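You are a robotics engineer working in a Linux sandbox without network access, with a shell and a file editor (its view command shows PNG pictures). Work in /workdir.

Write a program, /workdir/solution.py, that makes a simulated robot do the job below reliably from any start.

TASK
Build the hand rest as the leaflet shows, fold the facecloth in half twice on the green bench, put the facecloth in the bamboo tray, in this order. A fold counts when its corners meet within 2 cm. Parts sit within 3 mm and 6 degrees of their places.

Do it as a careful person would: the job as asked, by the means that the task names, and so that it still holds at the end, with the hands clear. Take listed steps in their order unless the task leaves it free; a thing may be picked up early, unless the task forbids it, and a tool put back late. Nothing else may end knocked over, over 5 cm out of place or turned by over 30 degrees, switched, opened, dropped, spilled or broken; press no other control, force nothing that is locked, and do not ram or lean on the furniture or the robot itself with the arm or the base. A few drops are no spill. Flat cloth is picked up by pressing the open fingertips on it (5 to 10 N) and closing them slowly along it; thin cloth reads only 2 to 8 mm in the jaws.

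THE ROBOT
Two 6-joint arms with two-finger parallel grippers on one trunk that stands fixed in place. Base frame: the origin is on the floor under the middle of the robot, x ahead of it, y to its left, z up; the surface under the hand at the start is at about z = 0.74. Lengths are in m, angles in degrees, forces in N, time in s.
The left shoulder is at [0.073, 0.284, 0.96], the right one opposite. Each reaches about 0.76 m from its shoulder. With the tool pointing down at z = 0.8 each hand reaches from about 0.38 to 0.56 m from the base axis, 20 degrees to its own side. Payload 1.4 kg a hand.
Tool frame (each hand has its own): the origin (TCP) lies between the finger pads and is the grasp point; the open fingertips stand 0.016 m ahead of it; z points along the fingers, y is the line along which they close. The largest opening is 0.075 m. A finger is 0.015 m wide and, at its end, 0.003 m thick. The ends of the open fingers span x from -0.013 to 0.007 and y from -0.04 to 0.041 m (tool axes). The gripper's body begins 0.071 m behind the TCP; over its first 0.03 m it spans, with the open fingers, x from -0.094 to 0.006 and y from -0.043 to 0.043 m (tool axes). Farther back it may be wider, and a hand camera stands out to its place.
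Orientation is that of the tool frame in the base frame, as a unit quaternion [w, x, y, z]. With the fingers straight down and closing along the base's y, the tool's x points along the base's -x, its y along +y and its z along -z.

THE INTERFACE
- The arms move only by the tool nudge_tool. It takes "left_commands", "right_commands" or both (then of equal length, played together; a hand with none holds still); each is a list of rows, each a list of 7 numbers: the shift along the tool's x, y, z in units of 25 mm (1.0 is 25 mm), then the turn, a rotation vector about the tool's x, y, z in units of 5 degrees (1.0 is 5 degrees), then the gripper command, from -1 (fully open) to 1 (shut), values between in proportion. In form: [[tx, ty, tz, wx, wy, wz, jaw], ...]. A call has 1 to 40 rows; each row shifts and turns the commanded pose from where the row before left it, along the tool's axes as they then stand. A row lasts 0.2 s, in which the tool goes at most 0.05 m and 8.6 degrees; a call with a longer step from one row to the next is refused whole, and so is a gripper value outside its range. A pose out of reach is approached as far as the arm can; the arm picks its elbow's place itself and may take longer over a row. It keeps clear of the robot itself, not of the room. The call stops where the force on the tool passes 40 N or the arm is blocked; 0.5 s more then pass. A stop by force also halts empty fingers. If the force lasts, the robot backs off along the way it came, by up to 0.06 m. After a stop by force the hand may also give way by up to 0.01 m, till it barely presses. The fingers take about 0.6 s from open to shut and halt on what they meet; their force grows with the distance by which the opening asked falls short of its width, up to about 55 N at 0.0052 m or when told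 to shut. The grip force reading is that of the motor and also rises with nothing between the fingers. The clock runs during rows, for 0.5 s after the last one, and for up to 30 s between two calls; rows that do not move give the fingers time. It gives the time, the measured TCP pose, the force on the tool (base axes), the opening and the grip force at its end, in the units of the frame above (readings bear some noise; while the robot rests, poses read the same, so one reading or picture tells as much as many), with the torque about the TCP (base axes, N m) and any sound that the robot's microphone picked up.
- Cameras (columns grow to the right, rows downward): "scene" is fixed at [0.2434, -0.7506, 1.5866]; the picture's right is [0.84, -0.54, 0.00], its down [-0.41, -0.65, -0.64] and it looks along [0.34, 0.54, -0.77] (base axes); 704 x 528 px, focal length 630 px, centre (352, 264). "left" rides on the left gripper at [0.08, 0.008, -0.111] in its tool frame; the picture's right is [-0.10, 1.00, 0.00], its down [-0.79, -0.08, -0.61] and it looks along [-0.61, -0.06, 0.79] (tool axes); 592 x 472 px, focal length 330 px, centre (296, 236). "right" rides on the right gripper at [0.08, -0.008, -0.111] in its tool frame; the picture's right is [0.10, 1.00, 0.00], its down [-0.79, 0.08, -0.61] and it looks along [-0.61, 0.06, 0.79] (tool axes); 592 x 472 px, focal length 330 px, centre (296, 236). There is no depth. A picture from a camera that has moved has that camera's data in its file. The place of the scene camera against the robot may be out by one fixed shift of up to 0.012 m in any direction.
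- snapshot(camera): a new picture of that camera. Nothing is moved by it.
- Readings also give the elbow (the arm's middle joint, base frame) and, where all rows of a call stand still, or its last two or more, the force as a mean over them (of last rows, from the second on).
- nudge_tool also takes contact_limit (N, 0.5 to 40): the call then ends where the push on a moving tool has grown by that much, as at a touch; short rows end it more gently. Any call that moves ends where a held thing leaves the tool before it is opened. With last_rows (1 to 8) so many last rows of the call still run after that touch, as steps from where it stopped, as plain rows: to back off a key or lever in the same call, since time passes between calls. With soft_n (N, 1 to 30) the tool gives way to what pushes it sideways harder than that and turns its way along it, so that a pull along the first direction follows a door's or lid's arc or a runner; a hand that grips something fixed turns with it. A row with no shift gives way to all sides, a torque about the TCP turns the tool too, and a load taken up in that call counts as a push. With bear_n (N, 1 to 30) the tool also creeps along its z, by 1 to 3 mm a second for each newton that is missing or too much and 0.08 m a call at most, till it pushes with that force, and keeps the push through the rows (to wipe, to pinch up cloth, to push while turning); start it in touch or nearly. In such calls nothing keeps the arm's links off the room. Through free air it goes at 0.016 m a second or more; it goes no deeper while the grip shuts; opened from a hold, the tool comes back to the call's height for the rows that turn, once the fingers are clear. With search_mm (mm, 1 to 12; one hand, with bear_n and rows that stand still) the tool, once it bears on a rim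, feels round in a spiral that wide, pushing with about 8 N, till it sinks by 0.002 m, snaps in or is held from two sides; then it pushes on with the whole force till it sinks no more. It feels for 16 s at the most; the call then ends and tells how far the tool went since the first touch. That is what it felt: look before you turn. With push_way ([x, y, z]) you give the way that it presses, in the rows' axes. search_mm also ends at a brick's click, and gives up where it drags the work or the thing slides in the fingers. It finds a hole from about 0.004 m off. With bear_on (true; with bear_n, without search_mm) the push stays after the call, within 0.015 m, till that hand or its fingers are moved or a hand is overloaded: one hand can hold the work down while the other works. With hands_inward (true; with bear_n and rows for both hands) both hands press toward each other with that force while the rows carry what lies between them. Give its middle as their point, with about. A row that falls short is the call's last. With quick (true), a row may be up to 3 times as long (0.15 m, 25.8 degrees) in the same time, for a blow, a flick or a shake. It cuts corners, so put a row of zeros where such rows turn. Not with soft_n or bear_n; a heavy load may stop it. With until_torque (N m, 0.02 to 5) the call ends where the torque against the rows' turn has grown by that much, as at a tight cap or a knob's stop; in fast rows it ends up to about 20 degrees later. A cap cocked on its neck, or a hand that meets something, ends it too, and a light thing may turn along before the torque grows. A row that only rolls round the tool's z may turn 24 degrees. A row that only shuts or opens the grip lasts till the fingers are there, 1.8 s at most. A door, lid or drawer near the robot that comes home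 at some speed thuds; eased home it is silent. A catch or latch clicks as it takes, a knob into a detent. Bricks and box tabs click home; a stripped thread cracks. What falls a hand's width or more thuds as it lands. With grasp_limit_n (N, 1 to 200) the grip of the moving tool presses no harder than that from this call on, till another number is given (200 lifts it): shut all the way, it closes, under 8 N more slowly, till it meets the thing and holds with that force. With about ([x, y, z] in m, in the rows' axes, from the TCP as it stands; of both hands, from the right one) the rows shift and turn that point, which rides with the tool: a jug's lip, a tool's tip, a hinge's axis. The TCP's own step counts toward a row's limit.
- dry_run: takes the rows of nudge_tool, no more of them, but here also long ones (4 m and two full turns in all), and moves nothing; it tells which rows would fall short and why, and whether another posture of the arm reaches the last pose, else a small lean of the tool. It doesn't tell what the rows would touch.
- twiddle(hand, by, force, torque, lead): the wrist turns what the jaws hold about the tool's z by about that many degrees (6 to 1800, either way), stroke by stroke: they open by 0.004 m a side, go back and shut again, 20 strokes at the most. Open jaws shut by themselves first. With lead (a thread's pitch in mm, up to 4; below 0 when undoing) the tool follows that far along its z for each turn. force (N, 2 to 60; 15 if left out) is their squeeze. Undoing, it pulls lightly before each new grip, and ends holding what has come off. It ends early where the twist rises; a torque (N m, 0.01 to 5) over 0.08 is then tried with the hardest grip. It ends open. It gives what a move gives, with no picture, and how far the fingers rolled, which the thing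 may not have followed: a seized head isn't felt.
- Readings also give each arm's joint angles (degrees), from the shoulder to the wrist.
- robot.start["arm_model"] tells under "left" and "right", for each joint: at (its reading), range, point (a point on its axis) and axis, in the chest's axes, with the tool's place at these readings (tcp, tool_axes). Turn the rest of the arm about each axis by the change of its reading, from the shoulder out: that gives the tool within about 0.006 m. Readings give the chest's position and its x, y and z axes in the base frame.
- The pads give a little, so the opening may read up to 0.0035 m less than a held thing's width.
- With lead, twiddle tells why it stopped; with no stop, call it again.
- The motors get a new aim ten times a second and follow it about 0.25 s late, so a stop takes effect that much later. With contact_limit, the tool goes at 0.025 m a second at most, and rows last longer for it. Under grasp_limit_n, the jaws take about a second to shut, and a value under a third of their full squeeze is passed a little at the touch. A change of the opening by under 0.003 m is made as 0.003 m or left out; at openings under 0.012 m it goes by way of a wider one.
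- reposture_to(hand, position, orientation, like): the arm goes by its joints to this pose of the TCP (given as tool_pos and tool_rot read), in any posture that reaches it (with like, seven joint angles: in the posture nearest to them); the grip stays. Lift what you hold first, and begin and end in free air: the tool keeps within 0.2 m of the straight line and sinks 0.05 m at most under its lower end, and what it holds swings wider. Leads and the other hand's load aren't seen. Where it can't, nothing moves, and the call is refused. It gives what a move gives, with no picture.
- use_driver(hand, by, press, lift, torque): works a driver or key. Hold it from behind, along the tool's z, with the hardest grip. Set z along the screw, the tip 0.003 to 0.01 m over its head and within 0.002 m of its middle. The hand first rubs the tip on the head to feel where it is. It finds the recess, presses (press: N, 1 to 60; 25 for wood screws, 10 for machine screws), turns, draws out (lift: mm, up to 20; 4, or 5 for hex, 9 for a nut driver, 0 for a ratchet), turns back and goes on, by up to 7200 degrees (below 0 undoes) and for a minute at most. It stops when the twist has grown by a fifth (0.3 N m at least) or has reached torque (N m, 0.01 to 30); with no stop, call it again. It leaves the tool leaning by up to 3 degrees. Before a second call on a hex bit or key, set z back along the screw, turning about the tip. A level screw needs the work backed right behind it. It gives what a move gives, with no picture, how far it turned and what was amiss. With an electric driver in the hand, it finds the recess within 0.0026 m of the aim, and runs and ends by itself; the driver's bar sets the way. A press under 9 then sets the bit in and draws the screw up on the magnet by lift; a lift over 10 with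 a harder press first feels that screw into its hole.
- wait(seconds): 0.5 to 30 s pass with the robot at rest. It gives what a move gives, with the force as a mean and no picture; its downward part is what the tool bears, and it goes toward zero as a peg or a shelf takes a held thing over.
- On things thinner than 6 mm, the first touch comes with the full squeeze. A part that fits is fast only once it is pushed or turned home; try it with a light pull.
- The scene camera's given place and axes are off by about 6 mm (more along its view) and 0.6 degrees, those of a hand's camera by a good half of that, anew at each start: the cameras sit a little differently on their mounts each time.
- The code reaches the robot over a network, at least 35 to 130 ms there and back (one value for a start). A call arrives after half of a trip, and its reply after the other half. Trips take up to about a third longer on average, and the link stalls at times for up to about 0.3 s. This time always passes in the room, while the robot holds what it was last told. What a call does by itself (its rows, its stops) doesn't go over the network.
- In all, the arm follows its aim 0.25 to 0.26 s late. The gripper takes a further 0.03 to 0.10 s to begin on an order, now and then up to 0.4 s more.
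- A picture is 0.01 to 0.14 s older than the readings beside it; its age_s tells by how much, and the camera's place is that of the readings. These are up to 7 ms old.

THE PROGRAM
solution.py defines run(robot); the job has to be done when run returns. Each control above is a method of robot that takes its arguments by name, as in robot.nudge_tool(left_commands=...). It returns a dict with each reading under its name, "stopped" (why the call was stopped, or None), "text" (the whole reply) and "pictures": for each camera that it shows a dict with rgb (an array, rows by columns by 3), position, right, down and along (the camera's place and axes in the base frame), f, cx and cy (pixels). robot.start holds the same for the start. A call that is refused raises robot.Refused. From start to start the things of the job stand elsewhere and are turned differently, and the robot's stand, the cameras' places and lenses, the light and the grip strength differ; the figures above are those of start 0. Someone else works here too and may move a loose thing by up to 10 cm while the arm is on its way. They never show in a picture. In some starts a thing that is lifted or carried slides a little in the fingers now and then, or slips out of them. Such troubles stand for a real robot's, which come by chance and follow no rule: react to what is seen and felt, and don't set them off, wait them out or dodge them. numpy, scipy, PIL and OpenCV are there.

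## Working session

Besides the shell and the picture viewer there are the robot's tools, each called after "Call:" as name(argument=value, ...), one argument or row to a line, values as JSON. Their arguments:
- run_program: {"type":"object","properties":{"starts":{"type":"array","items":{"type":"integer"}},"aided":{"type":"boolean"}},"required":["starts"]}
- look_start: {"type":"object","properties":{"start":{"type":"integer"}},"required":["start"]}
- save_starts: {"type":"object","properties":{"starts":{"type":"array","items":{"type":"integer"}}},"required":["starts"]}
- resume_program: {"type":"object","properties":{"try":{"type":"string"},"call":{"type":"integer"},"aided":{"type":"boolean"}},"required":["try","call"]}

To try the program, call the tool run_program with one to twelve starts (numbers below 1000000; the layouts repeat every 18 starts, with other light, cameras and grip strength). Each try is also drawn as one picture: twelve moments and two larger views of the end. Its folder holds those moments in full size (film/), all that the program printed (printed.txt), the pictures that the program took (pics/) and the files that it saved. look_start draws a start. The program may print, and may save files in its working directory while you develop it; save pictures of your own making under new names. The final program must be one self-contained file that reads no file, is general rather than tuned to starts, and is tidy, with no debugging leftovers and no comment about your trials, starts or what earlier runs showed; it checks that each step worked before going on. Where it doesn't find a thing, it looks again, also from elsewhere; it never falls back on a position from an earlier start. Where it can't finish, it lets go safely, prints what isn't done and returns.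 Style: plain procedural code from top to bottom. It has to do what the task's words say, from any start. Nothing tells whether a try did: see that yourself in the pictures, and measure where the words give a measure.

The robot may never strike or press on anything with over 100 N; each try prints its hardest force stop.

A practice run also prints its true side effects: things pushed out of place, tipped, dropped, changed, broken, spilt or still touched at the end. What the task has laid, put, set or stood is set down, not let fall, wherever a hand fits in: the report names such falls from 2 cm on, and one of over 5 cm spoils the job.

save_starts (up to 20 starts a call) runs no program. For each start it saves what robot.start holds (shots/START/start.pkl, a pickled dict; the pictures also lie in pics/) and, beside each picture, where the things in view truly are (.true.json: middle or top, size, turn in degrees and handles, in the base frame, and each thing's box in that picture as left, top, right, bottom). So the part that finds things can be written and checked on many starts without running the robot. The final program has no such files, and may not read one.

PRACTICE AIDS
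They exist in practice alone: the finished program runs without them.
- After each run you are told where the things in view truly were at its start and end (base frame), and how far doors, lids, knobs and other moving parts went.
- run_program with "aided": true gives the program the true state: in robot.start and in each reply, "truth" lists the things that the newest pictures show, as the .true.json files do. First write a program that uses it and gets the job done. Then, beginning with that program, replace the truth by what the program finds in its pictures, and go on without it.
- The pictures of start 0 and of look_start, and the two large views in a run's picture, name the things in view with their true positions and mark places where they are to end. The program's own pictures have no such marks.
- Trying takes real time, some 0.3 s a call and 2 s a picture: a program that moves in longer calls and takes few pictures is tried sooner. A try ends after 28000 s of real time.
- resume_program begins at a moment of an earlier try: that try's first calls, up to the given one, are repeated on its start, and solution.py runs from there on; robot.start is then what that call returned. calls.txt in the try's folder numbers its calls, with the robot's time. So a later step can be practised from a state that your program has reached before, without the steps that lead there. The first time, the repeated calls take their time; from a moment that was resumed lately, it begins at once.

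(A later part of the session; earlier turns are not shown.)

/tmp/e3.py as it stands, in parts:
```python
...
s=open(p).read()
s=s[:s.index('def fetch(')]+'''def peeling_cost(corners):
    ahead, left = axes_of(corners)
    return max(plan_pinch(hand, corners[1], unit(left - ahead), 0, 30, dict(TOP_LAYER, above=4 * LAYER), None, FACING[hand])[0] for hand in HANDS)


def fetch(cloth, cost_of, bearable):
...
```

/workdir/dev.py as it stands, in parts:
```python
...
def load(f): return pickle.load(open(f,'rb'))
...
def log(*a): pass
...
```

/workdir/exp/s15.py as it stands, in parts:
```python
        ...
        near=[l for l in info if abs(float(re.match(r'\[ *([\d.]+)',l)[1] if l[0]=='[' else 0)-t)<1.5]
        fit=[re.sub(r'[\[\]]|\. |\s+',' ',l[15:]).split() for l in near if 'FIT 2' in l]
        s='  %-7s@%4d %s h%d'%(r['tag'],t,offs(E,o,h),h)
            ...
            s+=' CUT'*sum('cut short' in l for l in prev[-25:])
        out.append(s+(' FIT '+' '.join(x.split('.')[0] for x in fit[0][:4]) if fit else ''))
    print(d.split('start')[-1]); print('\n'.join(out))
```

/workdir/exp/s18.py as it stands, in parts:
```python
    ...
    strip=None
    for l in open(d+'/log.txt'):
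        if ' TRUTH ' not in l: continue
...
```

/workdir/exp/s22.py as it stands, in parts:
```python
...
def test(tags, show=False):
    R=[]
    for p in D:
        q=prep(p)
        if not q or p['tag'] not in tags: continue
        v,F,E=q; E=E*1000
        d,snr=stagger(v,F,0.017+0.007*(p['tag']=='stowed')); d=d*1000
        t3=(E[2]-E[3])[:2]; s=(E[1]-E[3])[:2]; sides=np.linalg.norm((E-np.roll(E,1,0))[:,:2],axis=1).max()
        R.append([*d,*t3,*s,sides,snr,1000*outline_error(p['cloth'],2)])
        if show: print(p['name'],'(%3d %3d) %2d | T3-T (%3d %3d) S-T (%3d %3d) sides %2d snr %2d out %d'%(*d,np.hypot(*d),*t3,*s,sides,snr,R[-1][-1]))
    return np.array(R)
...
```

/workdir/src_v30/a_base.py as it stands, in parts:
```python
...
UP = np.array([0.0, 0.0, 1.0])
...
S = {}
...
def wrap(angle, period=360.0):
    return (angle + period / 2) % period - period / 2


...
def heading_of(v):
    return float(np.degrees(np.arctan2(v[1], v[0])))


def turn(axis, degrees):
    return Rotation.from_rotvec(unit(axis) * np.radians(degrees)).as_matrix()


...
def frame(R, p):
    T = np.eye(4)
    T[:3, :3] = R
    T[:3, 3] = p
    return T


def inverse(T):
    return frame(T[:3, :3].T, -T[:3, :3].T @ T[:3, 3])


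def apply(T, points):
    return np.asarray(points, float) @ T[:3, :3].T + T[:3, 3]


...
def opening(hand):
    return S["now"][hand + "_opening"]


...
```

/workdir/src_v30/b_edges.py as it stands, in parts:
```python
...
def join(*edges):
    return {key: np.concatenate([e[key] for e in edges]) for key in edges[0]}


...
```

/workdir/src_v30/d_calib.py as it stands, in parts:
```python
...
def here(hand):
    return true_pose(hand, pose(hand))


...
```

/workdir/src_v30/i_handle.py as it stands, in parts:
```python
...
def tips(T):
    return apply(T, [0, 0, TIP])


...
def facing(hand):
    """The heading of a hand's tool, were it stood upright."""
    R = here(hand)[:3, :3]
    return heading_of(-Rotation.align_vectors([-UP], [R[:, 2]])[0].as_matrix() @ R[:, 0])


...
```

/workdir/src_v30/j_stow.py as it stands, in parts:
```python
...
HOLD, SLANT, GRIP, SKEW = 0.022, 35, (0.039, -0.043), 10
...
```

Call:
run_program(
  starts=[198,199,200,201,202,204,206,207,208,211,213,214],
  aided=true,
)

```text
start 198: the program ran to its end; ended at 674 s after 389 calls; force stops 0; side effects: none; picture: runs/069_start198/film.png
truly, at the start (base frame, m): walnut bridge middle [0.446, -0.419, 0.756], turned 155.0 degrees; brass leg middle [0.553, -0.315, 0.782], turned -26.0 degrees; brass leg middle [0.472, -0.275, 0.782], turned -26.0 degrees; wrist cushion middle [0.531, -0.375, 0.759], turned 152.0 degrees; wrist cushion middle [0.429, -0.325, 0.759], turned 156.0 degrees; facecloth middle [0.479, 0.192, 0.755], its own corners [[0.428, 0.248, 0.743], [0.363, 0.136, 0.752], [0.596, 0.139, 0.743], [0.561, 0.337, 0.746]], 48% lying open; green bench top [0.577, -0.053, 0.74], turned -90.0 degrees; bamboo tray top [0.471, -0.369, 0.747], turned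 154.0 degrees; bamboo tray middle [0.457, -0.397, 0.751], turned 154.0 degrees
truly, at the end (base frame, m): walnut bridge middle [0.408, -0.496, 0.816], turned 154.0 degrees; brass leg middle [0.345, -0.466, 0.782], turned -91.0 degrees; wrist cushion middle [0.362, -0.474, 0.832], turned 154.0 degrees; wrist cushion middle [0.454, -0.519, 0.832], turned 154.0 degrees; facecloth middle [0.469, -0.371, 0.761], its own corners [[0.383, -0.398, 0.75], [0.362, -0.406, 0.754], [0.361, -0.386, 0.764], [0.401, -0.382, 0.75]], 29% lying open; green bench top [0.577, -0.053, 0.74], turned -90.0 degrees; bamboo tray top [0.471, -0.369, 0.747], turned 154.0 degrees; bamboo tray middle [0.457, -0.397, 0.751], turned 154.0 degrees

start 199: the program ran to its end; ended at 786 s after 456 calls; force stops 0; side effects: none; picture: runs/069_start199/film.png
truly, at the start (base frame, m): walnut bridge middle [0.42, -0.159, 0.756], turned 22.0 degrees; brass leg middle [0.424, -0.308, 0.782], turned -159.0 degrees; brass leg middle [0.508, -0.276, 0.782], turned -159.0 degrees; wrist cushion middle [0.394, -0.251, 0.759], turned 19.0 degrees; wrist cushion middle [0.501, -0.21, 0.759], turned 23.0 degrees; facecloth middle [0.492, 0.267, 0.756], its own corners [[0.464, 0.291, 0.743], [0.378, 0.243, 0.75], [0.595, 0.233, 0.743], [0.546, 0.401, 0.745]], 43% lying open; green bench top [0.527, 0.047, 0.74], turned -90.0 degrees; bamboo tray top [0.44, -0.211, 0.747], turned 21.0 degrees; bamboo tray middle [0.429, -0.182, 0.751], turned 21.0 degrees; hand rest leaflet middle [0.754, -0.126, 0.873], turned -86.0 degrees
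truly, at the end (base frame, m): walnut bridge middle [0.388, -0.079, 0.816], turned 21.0 degrees; brass leg middle [0.323, -0.104, 0.782], turned 111.0 degrees; wrist cushion middle [0.34, -0.097, 0.832], turned 21.0 degrees; wrist cushion middle [0.435, -0.06, 0.832], turned 21.0 degrees; facecloth middle [0.449, -0.206, 0.761], its own corners [[0.4, -0.274, 0.75], [0.4, -0.289, 0.772], [0.411, -0.307, 0.761], [0.403, -0.291, 0.754]], 26% lying open; green bench top [0.527, 0.047, 0.74], turned -90.0 degrees; bamboo tray top [0.44, -0.211, 0.747], turned 21.0 degrees; bamboo tray middle [0.429, -0.182, 0.751], turned 21.0 degrees

start 200: the program ran to its end; ended at 746 s after 440 calls; force stops 1, the hardest at 40 N; side effects: none; picture: runs/069_start200/film.png
truly, at the start (base frame, m): walnut bridge middle [0.461, -0.262, 0.756], turned 87.0 degrees; brass leg middle [0.598, -0.322, 0.782], turned -94.0 degrees; brass leg middle [0.605, -0.232, 0.782], turned -94.0 degrees; wrist cushion middle [0.534, -0.324, 0.759], turned 84.0 degrees; wrist cushion middle [0.542, -0.211, 0.759], turned 88.0 degrees; facecloth middle [0.556, 0.329, 0.754], its own corners [[0.496, 0.405, 0.743], [0.434, 0.289, 0.753], [0.672, 0.252, 0.743], [0.67, 0.454, 0.746]], 51% lying open; green bench top [0.627, 0.097, 0.74], turned -90.0 degrees; bamboo tray top [0.517, -0.266, 0.747], turned 86.0 degrees; bamboo tray middle [0.486, -0.264, 0.751], turned 86.0 degrees
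truly, at the end (base frame, m): walnut bridge middle [0.375, -0.256, 0.816], turned 86.0 degrees; brass leg middle [0.371, -0.326, 0.782], turned -110.0 degrees; brass leg middle [0.38, -0.186, 0.782], turned 16.0 degrees; wrist cushion middle [0.371, -0.307, 0.832], turned -94.0 degrees; wrist cushion middle [0.378, -0.205, 0.832], turned -94.0 degrees; facecloth middle [0.516, -0.27, 0.761], its own corners [[0.598, -0.322, 0.75], [0.602, -0.319, 0.754], [0.59, -0.332, 0.767], [0.577, -0.327, 0.75]], 26% lying open; green bench top [0.627, 0.097, 0.74], turned -90.0 degrees; bamboo tray top [0.517, -0.266, 0.747], turned 86.0 degrees; bamboo tray middle [0.486, -0.264, 0.751], turned 86.0 degrees

start 201: the program ran to its end; ended at 708 s after 413 calls; force stops 0; side effects: none; picture: runs/069_start201/film.png
truly, at the start (base frame, m): walnut bridge middle [0.46, -0.278, 0.756], turned 173.0 degrees; brass leg middle [0.528, -0.144, 0.782], turned -8.0 degrees; brass leg middle [0.439, -0.132, 0.782], turned -8.0 degrees; wrist cushion middle [0.526, -0.209, 0.759], turned 170.0 degrees; wrist cushion middle [0.413, -0.194, 0.759], turned 174.0 degrees; facecloth middle [0.455, 0.152, 0.756], its own corners [[0.399, 0.205, 0.743], [0.347, 0.086, 0.753], [0.584, 0.103, 0.743], [0.496, 0.302, 0.746]], 45% lying open; green bench top [0.527, -0.003, 0.74], turned -90.0 degrees; bamboo tray top [0.467, -0.222, 0.747], turned 172.0 degrees; bamboo tray middle [0.463, -0.252, 0.751], turned 172.0 degrees; hand rest leaflet middle [0.73, -0.192, 0.873], turned -91.0 degrees
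truly, at the end (base frame, m): walnut bridge middle [0.447, -0.363, 0.816], turned 172.0 degrees; brass leg middle [0.379, -0.354, 0.782], turned -78.0 degrees; brass leg middle [0.517, -0.372, 0.782], turned 40.0 degrees; wrist cushion middle [0.396, -0.356, 0.832], turned 172.0 degrees; wrist cushion middle [0.498, -0.37, 0.832], turned 172.0 degrees; facecloth middle [0.465, -0.217, 0.76], its own corners [[0.399, -0.296, 0.755], [0.394, -0.292, 0.758], [0.408, -0.277, 0.77], [0.405, -0.285, 0.75]], 27% lying open; green bench top [0.527, -0.003, 0.74], turned -90.0 degrees; bamboo tray top [0.467, -0.222, 0.747], turned 172.0 degrees; bamboo tray middle [0.463, -0.252, 0.751], turned 172.0 degrees

start 202: the program ran to its end; ended at 717 s after 420 calls; force stops 0; side effects: none; picture: runs/069_start202/film.png
truly, at the start (base frame, m): walnut bridge middle [0.353, -0.201, 0.756], turned 8.0 degrees; brass leg middle [0.321, -0.347, 0.782], turned -173.0 degrees; brass leg middle [0.41, -0.336, 0.782], turned -173.0 degrees; wrist cushion middle [0.306, -0.285, 0.759], turned 5.0 degrees; wrist cushion middle [0.419, -0.271, 0.759], turned 9.0 degrees; facecloth middle [0.444, 0.223, 0.755], its own corners [[0.404, 0.282, 0.743], [0.324, 0.183, 0.752], [0.549, 0.159, 0.743], [0.55, 0.353, 0.746]], 48% lying open; green bench top [0.527, 0.047, 0.74], turned -90.0 degrees; bamboo tray top [0.36, -0.257, 0.747], turned 7.0 degrees; bamboo tray middle [0.356, -0.226, 0.751], turned 7.0 degrees
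truly, at the end (base frame, m): walnut bridge middle [0.342, -0.116, 0.816], turned 7.0 degrees; brass leg middle [0.273, -0.124, 0.782], turned -129.0 degrees; brass leg middle [0.412, -0.107, 0.782], turned 114.0 degrees; wrist cushion middle [0.292, -0.122, 0.832], turned 7.0 degrees; wrist cushion middle [0.392, -0.11, 0.832], turned 7.0 degrees; facecloth middle [0.359, -0.26, 0.759], its own corners [[0.297, -0.334, 0.769], [0.311, -0.343, 0.759], [0.306, -0.343, 0.752], [0.304, -0.331, 0.75]], 27% lying open; green bench top [0.527, 0.047, 0.74], turned -90.0 degrees; bamboo tray top [0.36, -0.257, 0.747], turned 7.0 degrees; bamboo tray middle [0.356, -0.226, 0.751], turned 7.0 degrees

start 204: the program ran to its end; ended at 687 s after 399 calls; force stops 0; side effects: none; picture: runs/069_start204/film.png
truly, at the start (base frame, m): walnut bridge middle [0.391, -0.43, 0.756], turned 73.0 degrees; brass leg middle [0.51, -0.52, 0.782], turned -108.0 degrees; brass leg middle [0.537, -0.435, 0.782], turned -108.0 degrees; wrist cushion middle [0.447, -0.508, 0.759], turned 70.0 degrees; wrist cushion middle [0.482, -0.399, 0.759], turned 74.0 degrees; facecloth middle [0.456, 0.2, 0.755], its own corners [[0.395, 0.234, 0.743], [0.362, 0.113, 0.755], [0.58, 0.188, 0.743], [0.479, 0.362, 0.746]], 48% lying open; green bench top [0.528, -0.053, 0.74], turned -90.0 degrees; bamboo tray top [0.444, -0.447, 0.747], turned 72.0 degrees; bamboo tray middle [0.415, -0.437, 0.751], turned 72.0 degrees
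truly, at the end (base frame, m): walnut bridge middle [0.309, -0.403, 0.816], turned -108.0 degrees; brass leg middle [0.33, -0.337, 0.782], turned 149.0 degrees; brass leg middle [0.288, -0.47, 0.782], turned -95.0 degrees; wrist cushion middle [0.293, -0.451, 0.832], turned -108.0 degrees; wrist cushion middle [0.324, -0.354, 0.832], turned 72.0 degrees; facecloth middle [0.443, -0.458, 0.764], its own corners [[0.491, -0.505, 0.75], [0.485, -0.547, 0.776], [0.493, -0.542, 0.75], [0.488, -0.527, 0.749]], 26% lying open; green bench top [0.528, -0.053, 0.74], turned -90.0 degrees; bamboo tray top [0.444, -0.447, 0.747], turned 72.0 degrees; bamboo tray middle [0.415, -0.437, 0.751], turned 72.0 degrees

start 206: the program ran to its end; ended at 824 s after 482 calls; force stops 1, the hardest at 40 N; side effects: none; picture: runs/069_start206/film.png
truly, at the start (base frame, m): walnut bridge middle [0.418, -0.187, 0.756], turned -96.0 degrees; brass leg middle [0.284, -0.12, 0.782], turned 83.0 degrees; brass leg middle [0.273, -0.209, 0.782], turned 83.0 degrees; wrist cushion middle [0.348, -0.121, 0.759], turned -99.0 degrees; wrist cushion middle [0.334, -0.234, 0.759], turned -95.0 degrees; facecloth middle [0.488, 0.209, 0.756], its own corners [[0.442, 0.292, 0.743], [0.362, 0.186, 0.757], [0.592, 0.112, 0.743], [0.598, 0.328, 0.746]], 47% lying open; green bench top [0.577, 0.047, 0.74], turned -90.0 degrees; bamboo tray top [0.362, -0.18, 0.747], turned -97.0 degrees; bamboo tray middle [0.393, -0.184, 0.751], turned -97.0 degrees
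truly, at the end (base frame, m): walnut bridge middle [0.503, -0.198, 0.816], turned -97.0 degrees; brass leg middle [0.494, -0.267, 0.782], turned 116.0 degrees; brass leg middle [0.512, -0.128, 0.782], turned 7.0 degrees; wrist cushion middle [0.496, -0.249, 0.832], turned -97.0 degrees; wrist cushion middle [0.509, -0.147, 0.832], turned -97.0 degrees; facecloth middle [0.349, -0.177, 0.761], its own corners [[0.43, -0.233, 0.75], [0.41, -0.233, 0.751], [0.427, -0.233, 0.776], [0.44, -0.23, 0.762]], 26% lying open; green bench top [0.577, 0.047, 0.74], turned -90.0 degrees; bamboo tray top [0.362, -0.18, 0.747], turned -97.0 degrees; bamboo tray middle [0.393, -0.184, 0.751], turned -97.0 degrees

start 207: the program ran to its end; ended at 842 s after 477 calls; force stops 0; side effects: none; picture: runs/069_start207/film.png
truly, at the start (base frame, m): walnut bridge middle [0.426, -0.334, 0.756], turned -162.0 degrees; brass leg middle [0.431, -0.185, 0.782], turned 17.0 degrees; brass leg middle [0.345, -0.212, 0.782], turned 17.0 degrees; wrist cushion middle [0.457, -0.244, 0.759], turned -165.0 degrees; wrist cushion middle [0.348, -0.278, 0.759], turned -161.0 degrees; facecloth middle [0.443, 0.219, 0.755], its own corners [[0.371, 0.255, 0.743], [0.347, 0.139, 0.753], [0.578, 0.213, 0.743], [0.466, 0.386, 0.745]], 47% lying open; green bench top [0.527, -0.003, 0.74], turned -90.0 degrees; bamboo tray top [0.409, -0.281, 0.747], turned -163.0 degrees; bamboo tray middle [0.418, -0.31, 0.751], turned -163.0 degrees; hand rest leaflet middle [0.736, -0.192, 0.873], turned -89.0 degrees
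truly, at the end (base frame, m): walnut bridge middle [0.451, -0.417, 0.816], turned -163.0 degrees; brass leg middle [0.384, -0.438, 0.782], turned 152.0 degrees; brass leg middle [0.518, -0.396, 0.782], turned 31.0 degrees; wrist cushion middle [0.402, -0.432, 0.832], turned -163.0 degrees; wrist cushion middle [0.499, -0.403, 0.832], turned -163.0 degrees; facecloth middle [0.411, -0.28, 0.762], its own corners [[0.388, -0.345, 0.75], [0.362, -0.365, 0.758], [0.376, -0.369, 0.752], [0.384, -0.373, 0.75]], 26% lying open; green bench top [0.527, -0.003, 0.74], turned -90.0 degrees; bamboo tray top [0.409, -0.281, 0.747], turned -163.0 degrees; bamboo tray middle [0.418, -0.31, 0.751], turned -163.0 degrees

start 208: the program ran to its end; ended at 697 s after 413 calls; force stops 0; side effects: none; picture: runs/069_start208/film.png
truly, at the start (base frame, m): walnut bridge middle [0.435, -0.245, 0.756], turned 166.0 degrees; brass leg middle [0.521, -0.122, 0.782], turned -15.0 degrees; brass leg middle [0.434, -0.098, 0.782], turned -15.0 degrees; wrist cushion middle [0.511, -0.185, 0.759], turned 163.0 degrees; wrist cushion middle [0.401, -0.156, 0.759], turned 167.0 degrees; facecloth middle [0.57, 0.23, 0.756], its own corners [[0.535, 0.302, 0.743], [0.443, 0.212, 0.754], [0.668, 0.153, 0.743], [0.678, 0.354, 0.745]], 48% lying open; green bench top [0.628, -0.003, 0.74], turned -90.0 degrees; bamboo tray top [0.45, -0.191, 0.747], turned 165.0 degrees; bamboo tray middle [0.442, -0.221, 0.751], turned 165.0 degrees
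truly, at the end (base frame, m): walnut bridge middle [0.412, -0.328, 0.816], turned 164.0 degrees; brass leg middle [0.345, -0.309, 0.782], turned -79.0 degrees; brass leg middle [0.48, -0.346, 0.782], turned 41.0 degrees; wrist cushion middle [0.362, -0.315, 0.832], turned 164.0 degrees; wrist cushion middle [0.46, -0.342, 0.832], turned 164.0 degrees; facecloth middle [0.349, 0.155, 0.762], its own corners [[0.274, 0.21, 0.743], [0.38, 0.163, 0.743], [0.476, 0.191, 0.744], [0.283, 0.123, 0.743]], 27% lying open; green bench top [0.628, -0.003, 0.74], turned -90.0 degrees; bamboo tray top [0.45, -0.191, 0.747], turned 165.0 degrees; bamboo tray middle [0.442, -0.221, 0.751], turned 165.0 degrees
Not done: fold the facecloth twice, put the facecloth in the tray (the folds did not come out right).

start 211: the program ran to its end; ended at 762 s after 426 calls; force stops 0; side effects: none; picture: runs/069_start211/film.png
truly, at the start (base frame, m): walnut bridge middle [0.369, -0.414, 0.756], turned -75.0 degrees; brass leg middle [0.221, -0.399, 0.782], turned 104.0 degrees; brass leg middle [0.242, -0.486, 0.782], turned 104.0 degrees; wrist cushion middle [0.281, -0.377, 0.759], turned -78.0 degrees; wrist cushion middle [0.308, -0.487, 0.759], turned -74.0 degrees; facecloth middle [0.428, 0.211, 0.756], its own corners [[0.361, 0.252, 0.743], [0.33, 0.128, 0.755], [0.55, 0.196, 0.743], [0.456, 0.372, 0.746]], 48% lying open; green bench top [0.527, -0.003, 0.74], turned -90.0 degrees; bamboo tray top [0.315, -0.427, 0.747], turned -76.0 degrees; bamboo tray middle [0.345, -0.42, 0.751], turned -76.0 degrees
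truly, at the end (base frame, m): walnut bridge middle [0.453, -0.392, 0.816], turned -76.0 degrees; brass leg middle [0.47, -0.461, 0.782], turned 59.0 degrees; brass leg middle [0.436, -0.325, 0.782], turned 59.0 degrees; wrist cushion middle [0.441, -0.343, 0.832], turned -76.0 degrees; wrist cushion middle [0.465, -0.441, 0.832], turned -76.0 degrees; facecloth middle [0.349, 0.129, 0.748], its own corners [[0.367, 0.031, 0.749], [0.306, 0.183, 0.753], [0.18, 0.084, 0.743], [0.457, -0.018, 0.745]], 61% lying open; green bench top [0.527, -0.003, 0.74], turned -90.0 degrees; bamboo tray top [0.315, -0.427, 0.747], turned -76.0 degrees; bamboo tray middle [0.345, -0.42, 0.751], turned -76.0 degrees
Not done: fold the facecloth twice, put the facecloth in the tray (the facecloth would not lie flat).

start 213: the program ran to its end; ended at 705 s after 401 calls; force stops 0; side effects: none; picture: runs/069_start213/film.png
truly, at the start (base frame, m): walnut bridge middle [0.342, -0.322, 0.756], turned -151.0 degrees; brass leg middle [0.321, -0.174, 0.782], turned 28.0 degrees; brass leg middle [0.241, -0.216, 0.782], turned 28.0 degrees; wrist cushion middle [0.357, -0.228, 0.759], turned -154.0 degrees; wrist cushion middle [0.256, -0.281, 0.759], turned -150.0 degrees; facecloth middle [0.472, 0.19, 0.756], its own corners [[0.416, 0.235, 0.743], [0.364, 0.121, 0.757], [0.588, 0.156, 0.743], [0.527, 0.345, 0.746]], 46% lying open; green bench top [0.478, -0.003, 0.74], turned -90.0 degrees; bamboo tray top [0.316, -0.273, 0.747], turned -152.0 degrees; bamboo tray middle [0.33, -0.3, 0.751], turned -152.0 degrees; hand rest leaflet middle [0.669, -0.083, 0.873], turned -91.0 degrees
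truly, at the end (base frame, m): walnut bridge middle [0.382, -0.399, 0.816], turned -152.0 degrees; brass leg middle [0.32, -0.431, 0.782], turned 57.0 degrees; brass leg middle [0.444, -0.366, 0.782], turned 29.0 degrees; wrist cushion middle [0.426, -0.375, 0.832], turned -152.0 degrees; wrist cushion middle [0.336, -0.423, 0.832], turned -152.0 degrees; facecloth middle [0.32, -0.275, 0.763], its own corners [[0.284, -0.363, 0.752], [0.293, -0.376, 0.757], [0.279, -0.363, 0.77], [0.277, -0.346, 0.75]], 26% lying open; green bench top [0.478, -0.003, 0.74], turned -90.0 degrees; bamboo tray top [0.316, -0.273, 0.747], turned -152.0 degrees; bamboo tray middle [0.33, -0.3, 0.751], turned -152.0 degrees
truly, parts that move: light switch rocker turns from -7 (shut) to 7 (open) degrees: 7 at the start, 7 to 7 on the way, 7 at the end

start 214: the program ran to its end; ended at 613 s after 353 calls; force stops 0; side effects: none; picture: runs/069_start214/film.png
truly, at the start (base frame, m): walnut bridge middle [0.487, -0.28, 0.756], turned 0.0 degrees; brass leg middle [0.434, -0.42, 0.782], turned 179.0 degrees; brass leg middle [0.524, -0.422, 0.782], turned 179.0 degrees; wrist cushion middle [0.429, -0.356, 0.759], turned -3.0 degrees; wrist cushion middle [0.542, -0.358, 0.759], turned 1.0 degrees; facecloth middle [0.58, 0.101, 0.755], its own corners [[0.522, 0.155, 0.743], [0.469, 0.034, 0.752], [0.7, 0.062, 0.743], [0.654, 0.25, 0.746]], 48% lying open; green bench top [0.577, -0.053, 0.74], turned -90.0 degrees; bamboo tray top [0.486, -0.336, 0.747], turned -1.0 degrees; bamboo tray middle [0.487, -0.305, 0.751], turned -1.0 degrees
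truly, at the end (base frame, m): walnut bridge middle [0.489, -0.193, 0.816], turned -1.0 degrees; brass leg middle [0.419, -0.192, 0.782], turned 88.0 degrees; brass leg middle [0.56, -0.196, 0.782], turned 0.0 degrees; wrist cushion middle [0.438, -0.192, 0.832], turned -1.0 degrees; wrist cushion middle [0.54, -0.194, 0.832], turned -1.0 degrees; facecloth middle [0.484, -0.33, 0.761], its own corners [[0.427, -0.41, 0.75], [0.426, -0.418, 0.753], [0.417, -0.402, 0.764], [0.437, -0.391, 0.75]], 27% lying open; green bench top [0.577, -0.053, 0.74], turned -90.0 degrees; bamboo tray top [0.486, -0.336, 0.747], turned -1.0 degrees; bamboo tray middle [0.487, -0.305, 0.751], turned -1.0 degrees
```

```bash
cd /workdir; python3 exp/m8.py 069; sed -i "s/if 'FIT 2' in l/if 'FIT packet' in l or 'FIT stowed' in l/; s/l\[15:\]).split() for l in near/l[20:]).split() for l in near/; s/fit\[0\]\[:4\]/fit[0][:5]+fit[0][-2:]/" exp/s15.py; sed -i "s/m\[15:\]/m[19:]/; s/fit\[:4\]/[x for x in fit if x[0] in '-0123456789'][:5]/" exp/s16.py; python3 exp/s16.py 069; python3 exp/s15.py 069
```

```text
198 48@236 p:60 p:71 p:76 H:87 H:100 F1:53[18,22]@544 F2:27[21,28]@607 *:28
199 43@195 p:57 p:69 H:43 p:42 s*:41 s:41 s:43 p:44 *H:98 F1:53[18,18]@595 F2:28[20,32]@663 s:26
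200 *:51 p:63 p:65 p:67 H:85 H:100 F1:53[17,22]@586 F2:28[15,19]@680
201 45@181 p:57 p:61 p:65 p:68 H:75 H:100 F1:53[14,32]@508 F2:28[31,31]@594
202 48@164 p:62 p:67 p:67 s*:60 s:65 p:71 p:80 H:100 F1:52[13,18]@528 F2:28[16,21]@594 ss:27
204 48@214 p:59 p:60 p:72 p:79 H:96 F1:52[16,22]@472 F2:28[23,26]@542 s:28
206 47@204 p:66 p:69 p:68 H:70 H:100 F1:53[17,34]@527 R2(2.7)(2.3):100@606 F1:52[18,21]@681 F2:28[18,28]@762
207 *:47 p:62 H:73 p:72 s:71 s:66 s:69 s:71 p:70 H:89 H:100 F1:52[16,18]@707 F2:28[16,22]@775
208 48@183 p:61 p:70 H:77 H:100 F1:53[13,16]@449 F2:27[17,22]@517 *:27 X the folds did 
211 48@209 p:69 p:71 H:82 H:100 F1*:52[8,25]@518 R2(!40.4)(4.2)(!75.0)(!75.0):61@695 p:61 s*:61 X the facecloth 
213 46@212 p:80 H*:82 H:92 H:100 F1:53[13,19]@538 F2:28[20,25]@606 s*:26
214 *:48 p:74 H:77 H:100 F1:53[12,21]@476 F2:27[20,23]@543
069_198 @ 544 strip near( 18 -11) far( 15   4) FIT 313 147 14 3 21
                                               S( 13   4) T3( 21   7) T(  4  14)  T3-T( 17  -6) s18 FIT 162 148 5 20 1
069_199 @ 595 strip near( 16  -4) far( 15   0) FIT 311 147 9 2 17
                                               S( 13   1) T3( 22  15) T(  6  13)  T3-T( 16   2) s17 FIT 161 151 5 20 9
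069_200 @ 586 strip near( 19  -5) far( 13   4) FIT 314 146 9 4 22
                                               S( 13   5) T3( 12  11) T(  2   5)  T3-T(  9   6) s14 FIT 160 153 6 18 5
069_201 @ 508 strip near( 15 -27) far(  9  -6) FIT 304 149 15 8 0
                                               S(  5  -5) T3( -3 -10) T(-22  13)  T3-T( 19 -24) s31 FIT 159 155 12 10 19
069_202 @ 528 strip near( 16   3) far( 10   3) FIT 312 146 6 4 18
                                               S(  9   2) T3(  6  16) T( -4   8)  T3-T( 10   7) s14 FIT 158 149 4 7 5
069_204 @ 472 strip near(  8 -12) far(  2 -17) FIT 301 148 13 13 16
                                               S(  8 -13) T3( 24 -18) T(  7 -14)  T3-T( 16  -4) s17 FIT 156 154 9 11 30
069_206 @ 527 strip near( 27 -17) far( 16   3) FIT 313 146 21 3 30
069_206 @ 681 strip near( 16  -5) far( 16   7) FIT 312 144 8 4 18
                                               S( 11   6) T3( 14  15) T(  0  17)  T3-T( 15  -1) s17 FIT 163 148 4 9 0
069_207 @ 707 strip near( 16  -2) far( 15  -2) FIT 310 148 14 7 16
                                               S( 14  -1) T3(  9   0) T( -3   3)  T3-T( 12  -4) s15 FIT 160 152 8 16 0
069_208 @ 449 strip near( 13  -5) far( 10  -3) FIT 310 148 9 4 13
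                                               S( 10  -1) T3(  6   4) T( -4   4)  T3-T( 11   0) s11 FIT 161 153 7 8 3
069_211 @ 518 strip near( 14 -16) far(  4   3) FIT 304 148 17 8 21
069_211 @ 550 strip near( 14 -16) far(  4   3) FIT 304 149 17 8 20
069_211 @ 582 strip near( 14 -16) far(  4   3) FIT 304 148 16 8 19
069_211 @ 614 strip near( 14 -16) far(  4   3) FIT 305 148 15 10 0
069_213 @ 538 strip near( 16  -9) far( 10   3) FIT 309 145 14 6 18
                                               S( 13   4) T3( 28   8) T( 11  10)  T3-T( 16  -2) s17 FIT 162 146 3 12 4
069_214 @ 476 strip near( 15  -5) far( 10   0) FIT 305 147 10 2 13
                                               S(  8   1) T3(  8   6) T(-10  13)  T3-T( 18  -7) s19 FIT 161 148 7 9 6
198
  folded @ 607 ( 13   3) ( 22   5) (  6  14) s18 h12 FIT 162 148 5 20 13 12 -5
  stowed @ 665 ( 23  -4) ( 42 -16) ( 27 -29) s40 h-127 o0.0092 right 5 25 000000000  [-9.4] [-4.9 4.9 -3. ] -13 -117  CUT FIT 178 152 12 15 21 16 13
199
  folded @ 663 ( 13   0) ( 22  15) (  6  13) s17 h9 FIT 161 151 5 20 18 17 7
  fetched@ 698 ( 13   0) ( 23  13) (  4  10) s19 h-8
  stowed @ 756 ( 17  -1) ( 35   1) ( 15  -5) s21 h-73 o0.008 right 6 15 000000000  [7.7] [25.2 -2.5 -3. ] -9 -69  FIT 171 151 10 10 22 19 10
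  stowed @ 776 ( 17  -1) ( 34   1) ( 14  -4) s21 h-73 o0.008 right 6 15 000000000  [4.5] [24.6 -0.7 -3. ] -7 -69  FIT 170 156 13 10 23 20 10
200
  folded @ 680 ( 13   6) ( 12  11) (  2   5) s14 h-4 FIT 160 153 6 18 7 7 3
  stowed @ 738 ( 21   1) ( 25   4) ( 12  -6) s21 h8 o0.0087 right 10 25 000000000  [-10.4] [-0.7 -3.4 -3. ] 11 -4  FIT 163 154 12 10 21 14 15
201
  folded @ 594 (  5  -5) ( -3 -10) (-22  13) s31 h6 FIT 159 155 12 10 10 9 4
  stowed @ 639 (  6  -2) ( -3  -8) (-18  11) s25 h13 o0.0073 right 0 20   [266.7] [ 27.9 -267.3 -3. ] 22 0  FIT 153 156 12 18 10 8 5
  stowed @ 699 ( 10  -6) (  6 -11) ( -7   3) s20 h-87 o0.0084 right 5 25 000000000  [-10.7] [-1.6 -8.3 -3. ] 11 -98  FIT 158 159 19 7 20 19 6
202
  folded @ 594 (  9   2) (  5  16) ( -4   8) s14 h-4 FIT 158 149 4 7 12 12 0
  fetched@ 630 (  8   2) (  5  15) ( -8   5) s16 h-17
  fetched@ 653 (  9   2) (  5  15) ( -8   5) s16 h-16
  stowed @ 708 ( 12   0) ( 12   5) (  1  -7) s16 h-81 o0.0089 right 1 10 000000000  [-15.8] [10. 4. -3.] 2 -84  FIT 165 158 11 8 17 13 10
204
  folded @ 542 (  6 -14) ( 20 -22) (  5 -15) s17 h24 FIT 156 154 9 11 13 12 2
  fetched@ 575 (  7 -15) ( 20 -22) (  5 -16) s17 h15
  stowed @ 626 ( -1 -10) (  4 -19) ( -7 -23) s25 h20 o0.0084 right 15 25 001001001  [499.7] [511.4 195.2 -3. ] 40 0  FIT 154 158 7 21 28 16 22
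  stowed @ 680 (  3 -21) ( 12 -34) (  6 -41) s42 h-16 o0.0103 right 15 25 000000000  [-12.2] [-10.3 -10.9 -3. ] 0 -17  FIT 154 152 14 6 6 6 -0
206
  folded @ 762 ( 11   6) ( 14  15) (  0  17) s17 h3 FIT 163 148 4 9 13 12 5
  stowed @ 815 ( 19  -2) ( 30  -1) ( 16  -2) s20 h8 o0.0091 right 20 40 000000000  [0.7] [-14.3 -12.9 -3. ] 17 -8  FIT 161 159 12 5 13 12 5
207
  folded @ 775 ( 14  -2) (  9   0) ( -3   3) s15 h11 FIT 160 152 8 16 13 13 4
  stowed @ 833 ( 25 -11) ( 19 -18) ( 12 -30) s32 h-74 o0.0086 right 10 30 000000000  [-10.8] [-14.8 -3.2 -3. ] 1 -72  FIT 161 158 12 13 27 16 21
208
  folded @ 517 ( 10  -1) (  6   4) ( -4   4) s11 h7 FIT 161 153 7 8 14 14 -1
  stowed @ 574 ( 30 -23) ( 35 -23) ( 28 -29) s41 h-88 o0.0092 right 15 35 000000000  [7.4] [ -5.2 -19.3 -3. ] 15 -105  FIT 157 156 9 9 13 7 11
  stowed @ 595 ( 30 -23) ( 35 -24) ( 29 -30) s42 h-89 o0.0092 right 15 35 000000000  [7.] [ -3.5 -18.1 -3. ] 16 -105  FIT 158 155 9 11 13 7 11
  stowed @ 617 ( 30 -23) ( 34 -24) ( 28 -30) s41 h-89 o0.0092 right 15 35 000000000  [6.7] [ -3.3 -18.1 -3. ] 16 -105  FIT 157 155 11 11 11 7 9
  stowed @ 638 ( 30 -23) ( 35 -24) ( 28 -30) s41 h-89 o0.0092 right 15 35 000000000  [6.9] [ -2.8 -17.4 -3. ] 15 -105  FIT 157 155 11 12 15 9 12
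211

213
  folded @ 606 ( 13   4) ( 28   9) ( 11  10) s17 h0 FIT 162 146 3 12 17 17 2
  fetched@ 641 ( 12   4) ( 27   9) (  7   7) s19 h-18
  stowed @ 696 ( 18   0) ( 33   5) ( 16  -3) s19 h-70 o0.0081 right 1 10 000000000  [-4.5] [-14. 3.2 -3. ] -12 -63  CUT FIT 173 146 8 17 21 18 11
214
  folded @ 543 (  8   0) (  8   5) ( -9  13) s19 h0 FIT 161 148 7 9 19 19 -0
  stowed @ 604 ( 18 -11) ( 26 -13) (  9 -20) s22 h-85 o0.009 right 10 20 000000000  [-10.8] [ 6.1 5.6 -3. ] 8 -92  FIT 172 154 16 11 21 19 10
```

```bash
cd /workdir && cat > exp/s24.py <<'E'
# per stow: the corners' places in the tool's frame at each stage
exec(open('/workdir/dev.py').read())
import re
for d in sorted(sum([glob.glob(f'/workdir/runs/{r}_start*') for r in sys.argv[1].split(',')],[])):
    if len(sys.argv)>2 and d.split('start')[-1] not in sys.argv[2].split(','): continue
    o=None; print(d.split('start')[-1])
    for f in sorted(glob.glob(d+'/snap_*scene*')):
        tag=f.split('_')[-1][:-4]
        if tag not in('folded','pinched','raised','hang','laid','opened','stowed'): continue
        if o is None and tag!='folded': continue
        r=load(f); c=[q for q in r['truth'] if q['name']=='facecloth']
        if not c: continue
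        E=np.array(c[0]['own_corners'])
        if tag=='folded':
            o=None
            if np.ptp(E[:,:2],axis=0).max()>0.07: continue
            o=np.argsort(E[:,2]); o=o if abs(o[0]-o[2])==2 else o[[0,1,3,2]]; continue
        S.update(r['S']); S['now']=r['now']; T=here('right'); h=heading_of(-T[:3,0]*[1,1,0]+0*T[:3,2]); h=facing('right')
        if tag=='stowed': continue
        F=frame(turn(UP,h-SLANT),tips(T))
        X=apply(inverse(F),E[o])*1000
        print('  %-7s %s o%.1f tool %s'%(tag,' '.join('(%3d %3d %3d)'%tuple(x) for x in X),1000*opening('right'),(F[:3,:3].T@T[:3,2]).round(2)))
E
python3 exp/s24.py 069
```

```text
198
  pinched (  2   3   0) ( 13  10   5) ( 23  12  21) ( 16   6  33) o9.0 tool [ 0.21  0.41 -0.89]
  raised  (  1   1  -2) ( 13   8   2) ( 23  12  18) ( 17   5  30) o9.0 tool [ 0.17  0.41 -0.89]
  hang    (-10  -7   1) (  0   0   7) ( 14   3  25) (  6  -4  36) o8.5 tool [ 0.22  0.44 -0.87]
  laid    (-11  -3   1) (  0   3   7) ( 15   6  25) (  6   0  35) o8.5 tool [ 0.19  0.48 -0.86]
  opened  (-16   5 -17) (  8   2 -15) ( 24  -3   6) (  5 -16  21) o39.8 tool [ 0.21  0.45 -0.87]
199
  pinched (-13 -16   0) ( -2  -9   8) (  9  -6  31) ( -1 -11  34) o8.0 tool [ 0.08  0.35 -0.93]
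  raised  (-14 -15  -2) ( -2  -9   6) (  8  -8  30) ( -2 -13  33) o8.0 tool [ 0.1   0.43 -0.9 ]
  hang    ( -8 -21   3) (  3 -15  11) ( 17 -16  33) ( 10 -18  37) o8.0 tool [-0.03  0.44 -0.9 ]
  laid    ( -7 -17   7) (  5 -10  14) ( 18  -8  37) ( 11 -10  41) o8.0 tool [-0.02  0.34 -0.94]
  opened  ( -2 -12 -14) ( 14 -12 -10) ( 32  -7  -4) ( 12 -16   9) o40.3 tool [-0.01  0.31 -0.95]
200
  pinched (  6   0  -6) ( 24  -3  16) ( 27  -2  23) ( 18   1  41) o8.5 tool [ 0.21  0.44 -0.87]
  raised  (  5   0  -7) ( 23  -4  15) ( 27   1  23) ( 17   0  40) o8.5 tool [ 0.22  0.47 -0.86]
  hang    (  2   4  -4) ( 22   0  17) ( 26   6  26) ( 17   7  43) o8.5 tool [ 0.18  0.41 -0.89]
  laid    (  3   5  -3) ( 26   5  13) ( 31  11  23) ( 24  11  40) o8.5 tool [ 0.04  0.35 -0.93]
  opened  ( 13   8 -15) ( 32  19 -15) ( 35  23 -11) ( 27   7   1) o39.8 tool [ 0.06  0.35 -0.94]
201
  opened  ( 42 -10  -4) ( 41  -2  17) ( 28 -10  20) ( 18   2  15) o39.7 tool [ 0.14  0.37 -0.92]
  pinched ( 25 -15  -4) ( 28   0   8) ( 17  -1  12) ( 15   0  24) o8.4 tool [ 0.21  0.43 -0.88]
  raised  ( 24 -15  -5) ( 28   0   6) ( 17  -1  10) ( 15   0  22) o8.4 tool [ 0.19  0.43 -0.88]
  hang    ( 14  -7  -3) ( 22   1   7) ( 11   7  14) (  9  10  26) o8.0 tool [ 0.2   0.43 -0.88]
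  laid    ( 14   3 -11) ( 23   6   0) ( 11  11  14) ( 11  13  26) o8.0 tool [ 0.17  0.47 -0.87]
  opened  ( 21  20 -11) ( 33  19  -7) ( 32  13  -3) ( 14  20   7) o40.1 tool [ 0.18  0.44 -0.88]
202
  pinched (  7   2  -1) ( 15   5   7) ( 17   6  12) (  4  -2  35) o8.9 tool [ 0.    0.3  -0.96]
  raised  (  7   1  -2) ( 14   5   6) ( 16   6  10) (  4  -1  34) o8.7 tool [-0.01  0.3  -0.95]
  hang    (  4   0   4) ( 12   4  13) ( 15   6  17) (  4  -1  41) o8.7 tool [-0.01  0.3  -0.95]
  laid    (  8   8   5) ( 16  11  15) ( 19  12  18) (  9   4  42) o8.7 tool [-0.02  0.33 -0.94]
  opened  ( 19   8 -14) ( 31  11 -12) ( 30  16  -5) ( 23   1   4) o40.1 tool [-0.01  0.3  -0.95]
204
  pinched ( 33 -20 -14) (  5  -7  -2) ( 11  -4  -2) ( 13  -9  44) o8.2 tool [ 0.2   0.44 -0.88]
  raised  ( 71 -57 -92) (  5  -7  -4) ( 12  -3  -3) ( 13  -9  43) o8.2 tool [ 0.19  0.44 -0.88]
  opened  ( 29  -7 -16) ( 20  -5 -11) ( 24  -8  -7) ( 16 -21  26) o40.1 tool [ 0.21  0.42 -0.88]
  pinched (  9  -2   0) (  7  -5  -2) (  6  -7  -3) (  4 -17  49) o9.9 tool [ 0.2   0.43 -0.88]
  raised  (  9  -1   0) (  7  -4  -3) (  6  -6  -4) (  5 -15  48) o9.9 tool [ 0.19  0.43 -0.88]
  hang    (  6   0   3) (  3  -3   1) (  3  -6   0) (  2 -10  53) o9.7 tool [ 0.2   0.38 -0.9 ]
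  laid    (  7   1   0) (  3  -2  -1) (  3  -4  -2) ( 15  -5  49) o9.7 tool [-0.01  0.31 -0.95]
  opened  (  5  13 -18) ( 13  -7 -19) (  8 -16  -7) ( 15 -20  25) o40.3 tool [ 0.    0.3  -0.95]
206
  pinched ( -2  -6   1) (  4  -1   0) ( 19   1  26) (  6   2  24) o8.7 tool [ 0.4   0.56 -0.73]
  raised  ( -2  -6   0) (  5   0  -1) ( 19   0  24) (  6   2  22) o8.7 tool [ 0.39  0.59 -0.71]
  hang    ( -2  -4   5) (  4   2   2) ( 25   8  24) ( 11   8  25) o8.7 tool [ 0.2   0.48 -0.86]
  laid    (  0   0   8) (  6   5   5) ( 27  10  26) ( 14  11  28) o9.1 tool [ 0.16  0.52 -0.84]
  opened  (  0   4 -10) ( 18  11 -10) ( 27  17   0) ( 16   9  14) o39.5 tool [ 0.19  0.49 -0.85]
207
  pinched ( 20  -4   0) ( 33  -2  -5) ( 25   4  10) ( 19  -1  21) o8.3 tool [ 0.28  0.48 -0.83]
  raised  ( 21  -4  -3) ( 33   0 -10) ( 25   1   8) ( 21  -2  19) o8.3 tool [ 0.25  0.49 -0.84]
  hang    ( 14   5   1) ( 23  11  -6) ( 18  12  12) ( 14   6  25) o8.0 tool [ 0.18  0.44 -0.88]
  laid    ( 15   9   0) ( 21  24  -6) ( 19  15  13) ( 14   9  25) o8.3 tool [ 0.17  0.48 -0.86]
  opened  (  7  30 -13) ( 34  24 -13) ( 29  16 -10) ( 26   1  10) o40.0 tool [ 0.18  0.44 -0.88]
208
  pinched (  8   0 -10) ( 13   4   9) ( 15   3  19) ( 19   9  32) o9.2 tool [ 0.35  0.51 -0.78]
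  raised  (  7   0 -11) ( 13   4   8) ( 15   3  18) ( 20   9  31) o9.2 tool [ 0.32  0.52 -0.8 ]
  hang    (  2  -2 -11) ( 17   1   4) ( 17   0  20) ( 26  11  31) o9.0 tool [ 0.18  0.46 -0.87]
  laid    (  1   2  -9) ( 16   6   4) ( 18   5  19) ( 27  14  30) o9.0 tool [ 0.16  0.48 -0.86]
  opened  (-12  17 -14) ( 25  13  -2) ( 28  14   9) ( 26   6  16) o40.3 tool [ 0.17  0.46 -0.87]
  hang    (-32 -28 -223) (-33  56 -305) ( 64  53 -189) ( 62  20 -32) o3.7 tool [ 0.29  0.52 -0.8 ]
  opened  (-176  -8 -18) (-185  78 -18) (-79  31 -18) ( 16  59 -17) o59.6 tool [ 0.3   0.32 -0.9 ]
211
213
  pinched (  0  -7   0) ( 11  -2   9) ( 27   8  21) ( 13   0  29) o8.1 tool [-0.01  0.3  -0.95]
  raised  (  0  -8  -1) ( 11  -1   7) ( 26   8  20) ( 13   0  28) o8.1 tool [-0.01  0.3  -0.95]
  hang    ( -6  -1   5) (  3   4  16) ( 20  16  28) (  6  10  35) o7.8 tool [ 0.09  0.17 -0.98]
  laid    ( -4   1   6) (  6   8  16) ( 23  20  28) (  9  14  35) o7.8 tool [ 0.08  0.16 -0.98]
  opened  (  6   1 -17) ( 25   2 -15) ( 40   7 -10) ( 20   0  15) o39.8 tool [ 0.07  0.14 -0.99]
214
  pinched (  1   2   1) ( 10   5  13) ( 13   6  17) (  5   1  36) o9.0 tool [ 0.15  0.39 -0.91]
  raised  (  1   0   1) ( 11   4  12) ( 15   5  16) (  6   0  35) o9.0 tool [ 0.13  0.39 -0.91]
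  hang    (  4  -4   4) ( 15  -2  13) ( 20  -1  17) ( 21  -5  37) o8.1 tool [-0.06  0.52 -0.85]
  laid    (  5   0   5) ( 16   5  14) ( 21   6  18) ( 22   5  38) o7.8 tool [-0.03  0.35 -0.94]
  opened  (  9  10 -12) ( 30   5 -12) ( 38   6  -9) ( 24  -6   1) o40.3 tool [-0.01  0.31 -0.95]
```

```bash
cd /workdir && cat > exp/s25.py <<'E'
# stow effect against pitch and place
exec(open('/workdir/dev.py').read())
import re
R=[]
for d in sorted(sum([glob.glob(f'/workdir/runs/{r}_start*') for r in sys.argv[1].split(',')],[])):
    o=None; prev=None; info=[l for l in open(d+'/log.txt') if l[0]=='[']
    for f in sorted(glob.glob(d+'/snap_*scene*')):
        tag=f.split('_')[-1][:-4]
        if tag not in('folded','fetched','stowed'): continue
        r=load(f); c=[q for q in r['truth'] if q['name']=='facecloth']
        if not c: continue
        c=c[0]; E=np.array(c['own_corners'])*1000; t=r['now']['t']
        if tag=='folded':
            o=None
            if np.ptp(E[:,:2],axis=0).max()>70: continue
            o=np.argsort(E[:,2]); o=o if abs(o[0]-o[2])==2 else o[[0,1,3,2]]
        if o is None: continue
        C=np.array(c['corners']); sides=[heading_of(a-b) for a,b in zip(C,np.roll(C,1,0))]
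        m=np.degrees(np.angle(np.exp(4j*np.radians(sides)).mean()))/4
        dg=heading_of(E.mean(0)/1000-np.array(c['centre']))+45; h=dg+wrap(m-dg,90)
        X=((E[o]-E[o[0]])@turn(UP,h))[1:,:2]
        if tag=='stowed' and prev is not None:
            L=[l for l in info if prev[3]<float(l[1:7])<t]
            sz=[l.split()[-1] for l in L if ' seize ' in l]; st=[l for l in L if ' stow ' in l]
            if sz and c['centre'][1]<-0.1:
                tc=[re.sub(r'\s+',' ',l[24:]).strip() for l in L if ' touched ' in l]
                sg=[re.search(r'stage \d+ (\[.*?\]) (\[.*?\])',l) for l in L if ' stage ' in l]
                R.append((int(sz[-1]),'%s pitch %2s at (%d %d) h%3d  d: %s  o%s touch %s F %s to %s'%(d.split('/')[-1].replace('start',''),sz[-1],*prev[1][:2],prev[2],' '.join('(%3d %3d)'%tuple(x) for x in X-prev[0]),[l.split()[-1] for l in L if ' shut ' in l][-1],tc[-1],[round(eval(s[2])[2]) for s in sg],re.sub(r'\s+',' ',st[-1].split(']')[-2]))))
        prev=(X,E[o[0]],h,t)
for r in sorted(R): print(r[1])
E
python3 exp/s25.py 066,069; grep -h " drag " runs/069*/log.txt | cut -c1-60
```

```text
[ 579.7]   drag 0.075 0.243 [ 5.3 82.1  0. ] [36, 29] inset 
[ 635.2]   drag 0.135 0.181 [ 0.3 81.1  0. ] [35, 30] inset 
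[ 652.9]   drag 0.075 0.246 [10.6 78.6  0. ] [36, 30] inset 
[ 566.2]   drag 0.06 0.255 [-12.8  86.5   0. ] [32, 29] inse
[ 566.8]   drag 0.105 0.214 [ 7.2 72.1  0. ] [41, 32] inset 
[ 512.5]   drag 0.135 0.182 [-9.7 84.3  0. ] [40, 22] inset 
[ 734.5]   drag 0.105 0.214 [ 6.  64.8  0. ] [41, 31] inset 
[ 747.5]   drag 0.09 0.229 [ 4.7 84.5  0. ] [36, 30] inset [
[ 490.4]   drag 0.075 0.23 [ 7.7 77.4  0. ] [37, 29] inset [
[ 576.1]   drag 0.135 0.181 [-2.3 84.   0. ] [36, 30] inset 
[ 514.1]   drag 0.105 0.211 [ 2.5 83.1  0. ] [36, 31] inset Traceback (most recent call last):
  File "/workdir/exp/s25.py", line 28, in <module>
    R.append((int(sz[-1]),'%s pitch %2s at (%d %d) h%3d  d: %s  o%s touch %s F %s to %s'%(d.split('/')[-1].replace('start',''),sz[-1],*prev[1][:2],prev[2],' '.join('(%3d %3d)'%tuple(x) for x in X-prev[0]),[l.split()[-1] for l in L if ' shut ' in l][-1],tc[-1],[round(eval(s[2])[2]) for s in sg],re.sub(r'\s+',' ',st[-1].split(']')[-2]))))
                                                                                                                                                                                                                                                                                                                         ~~^^^^
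IndexError: list index out of range
```

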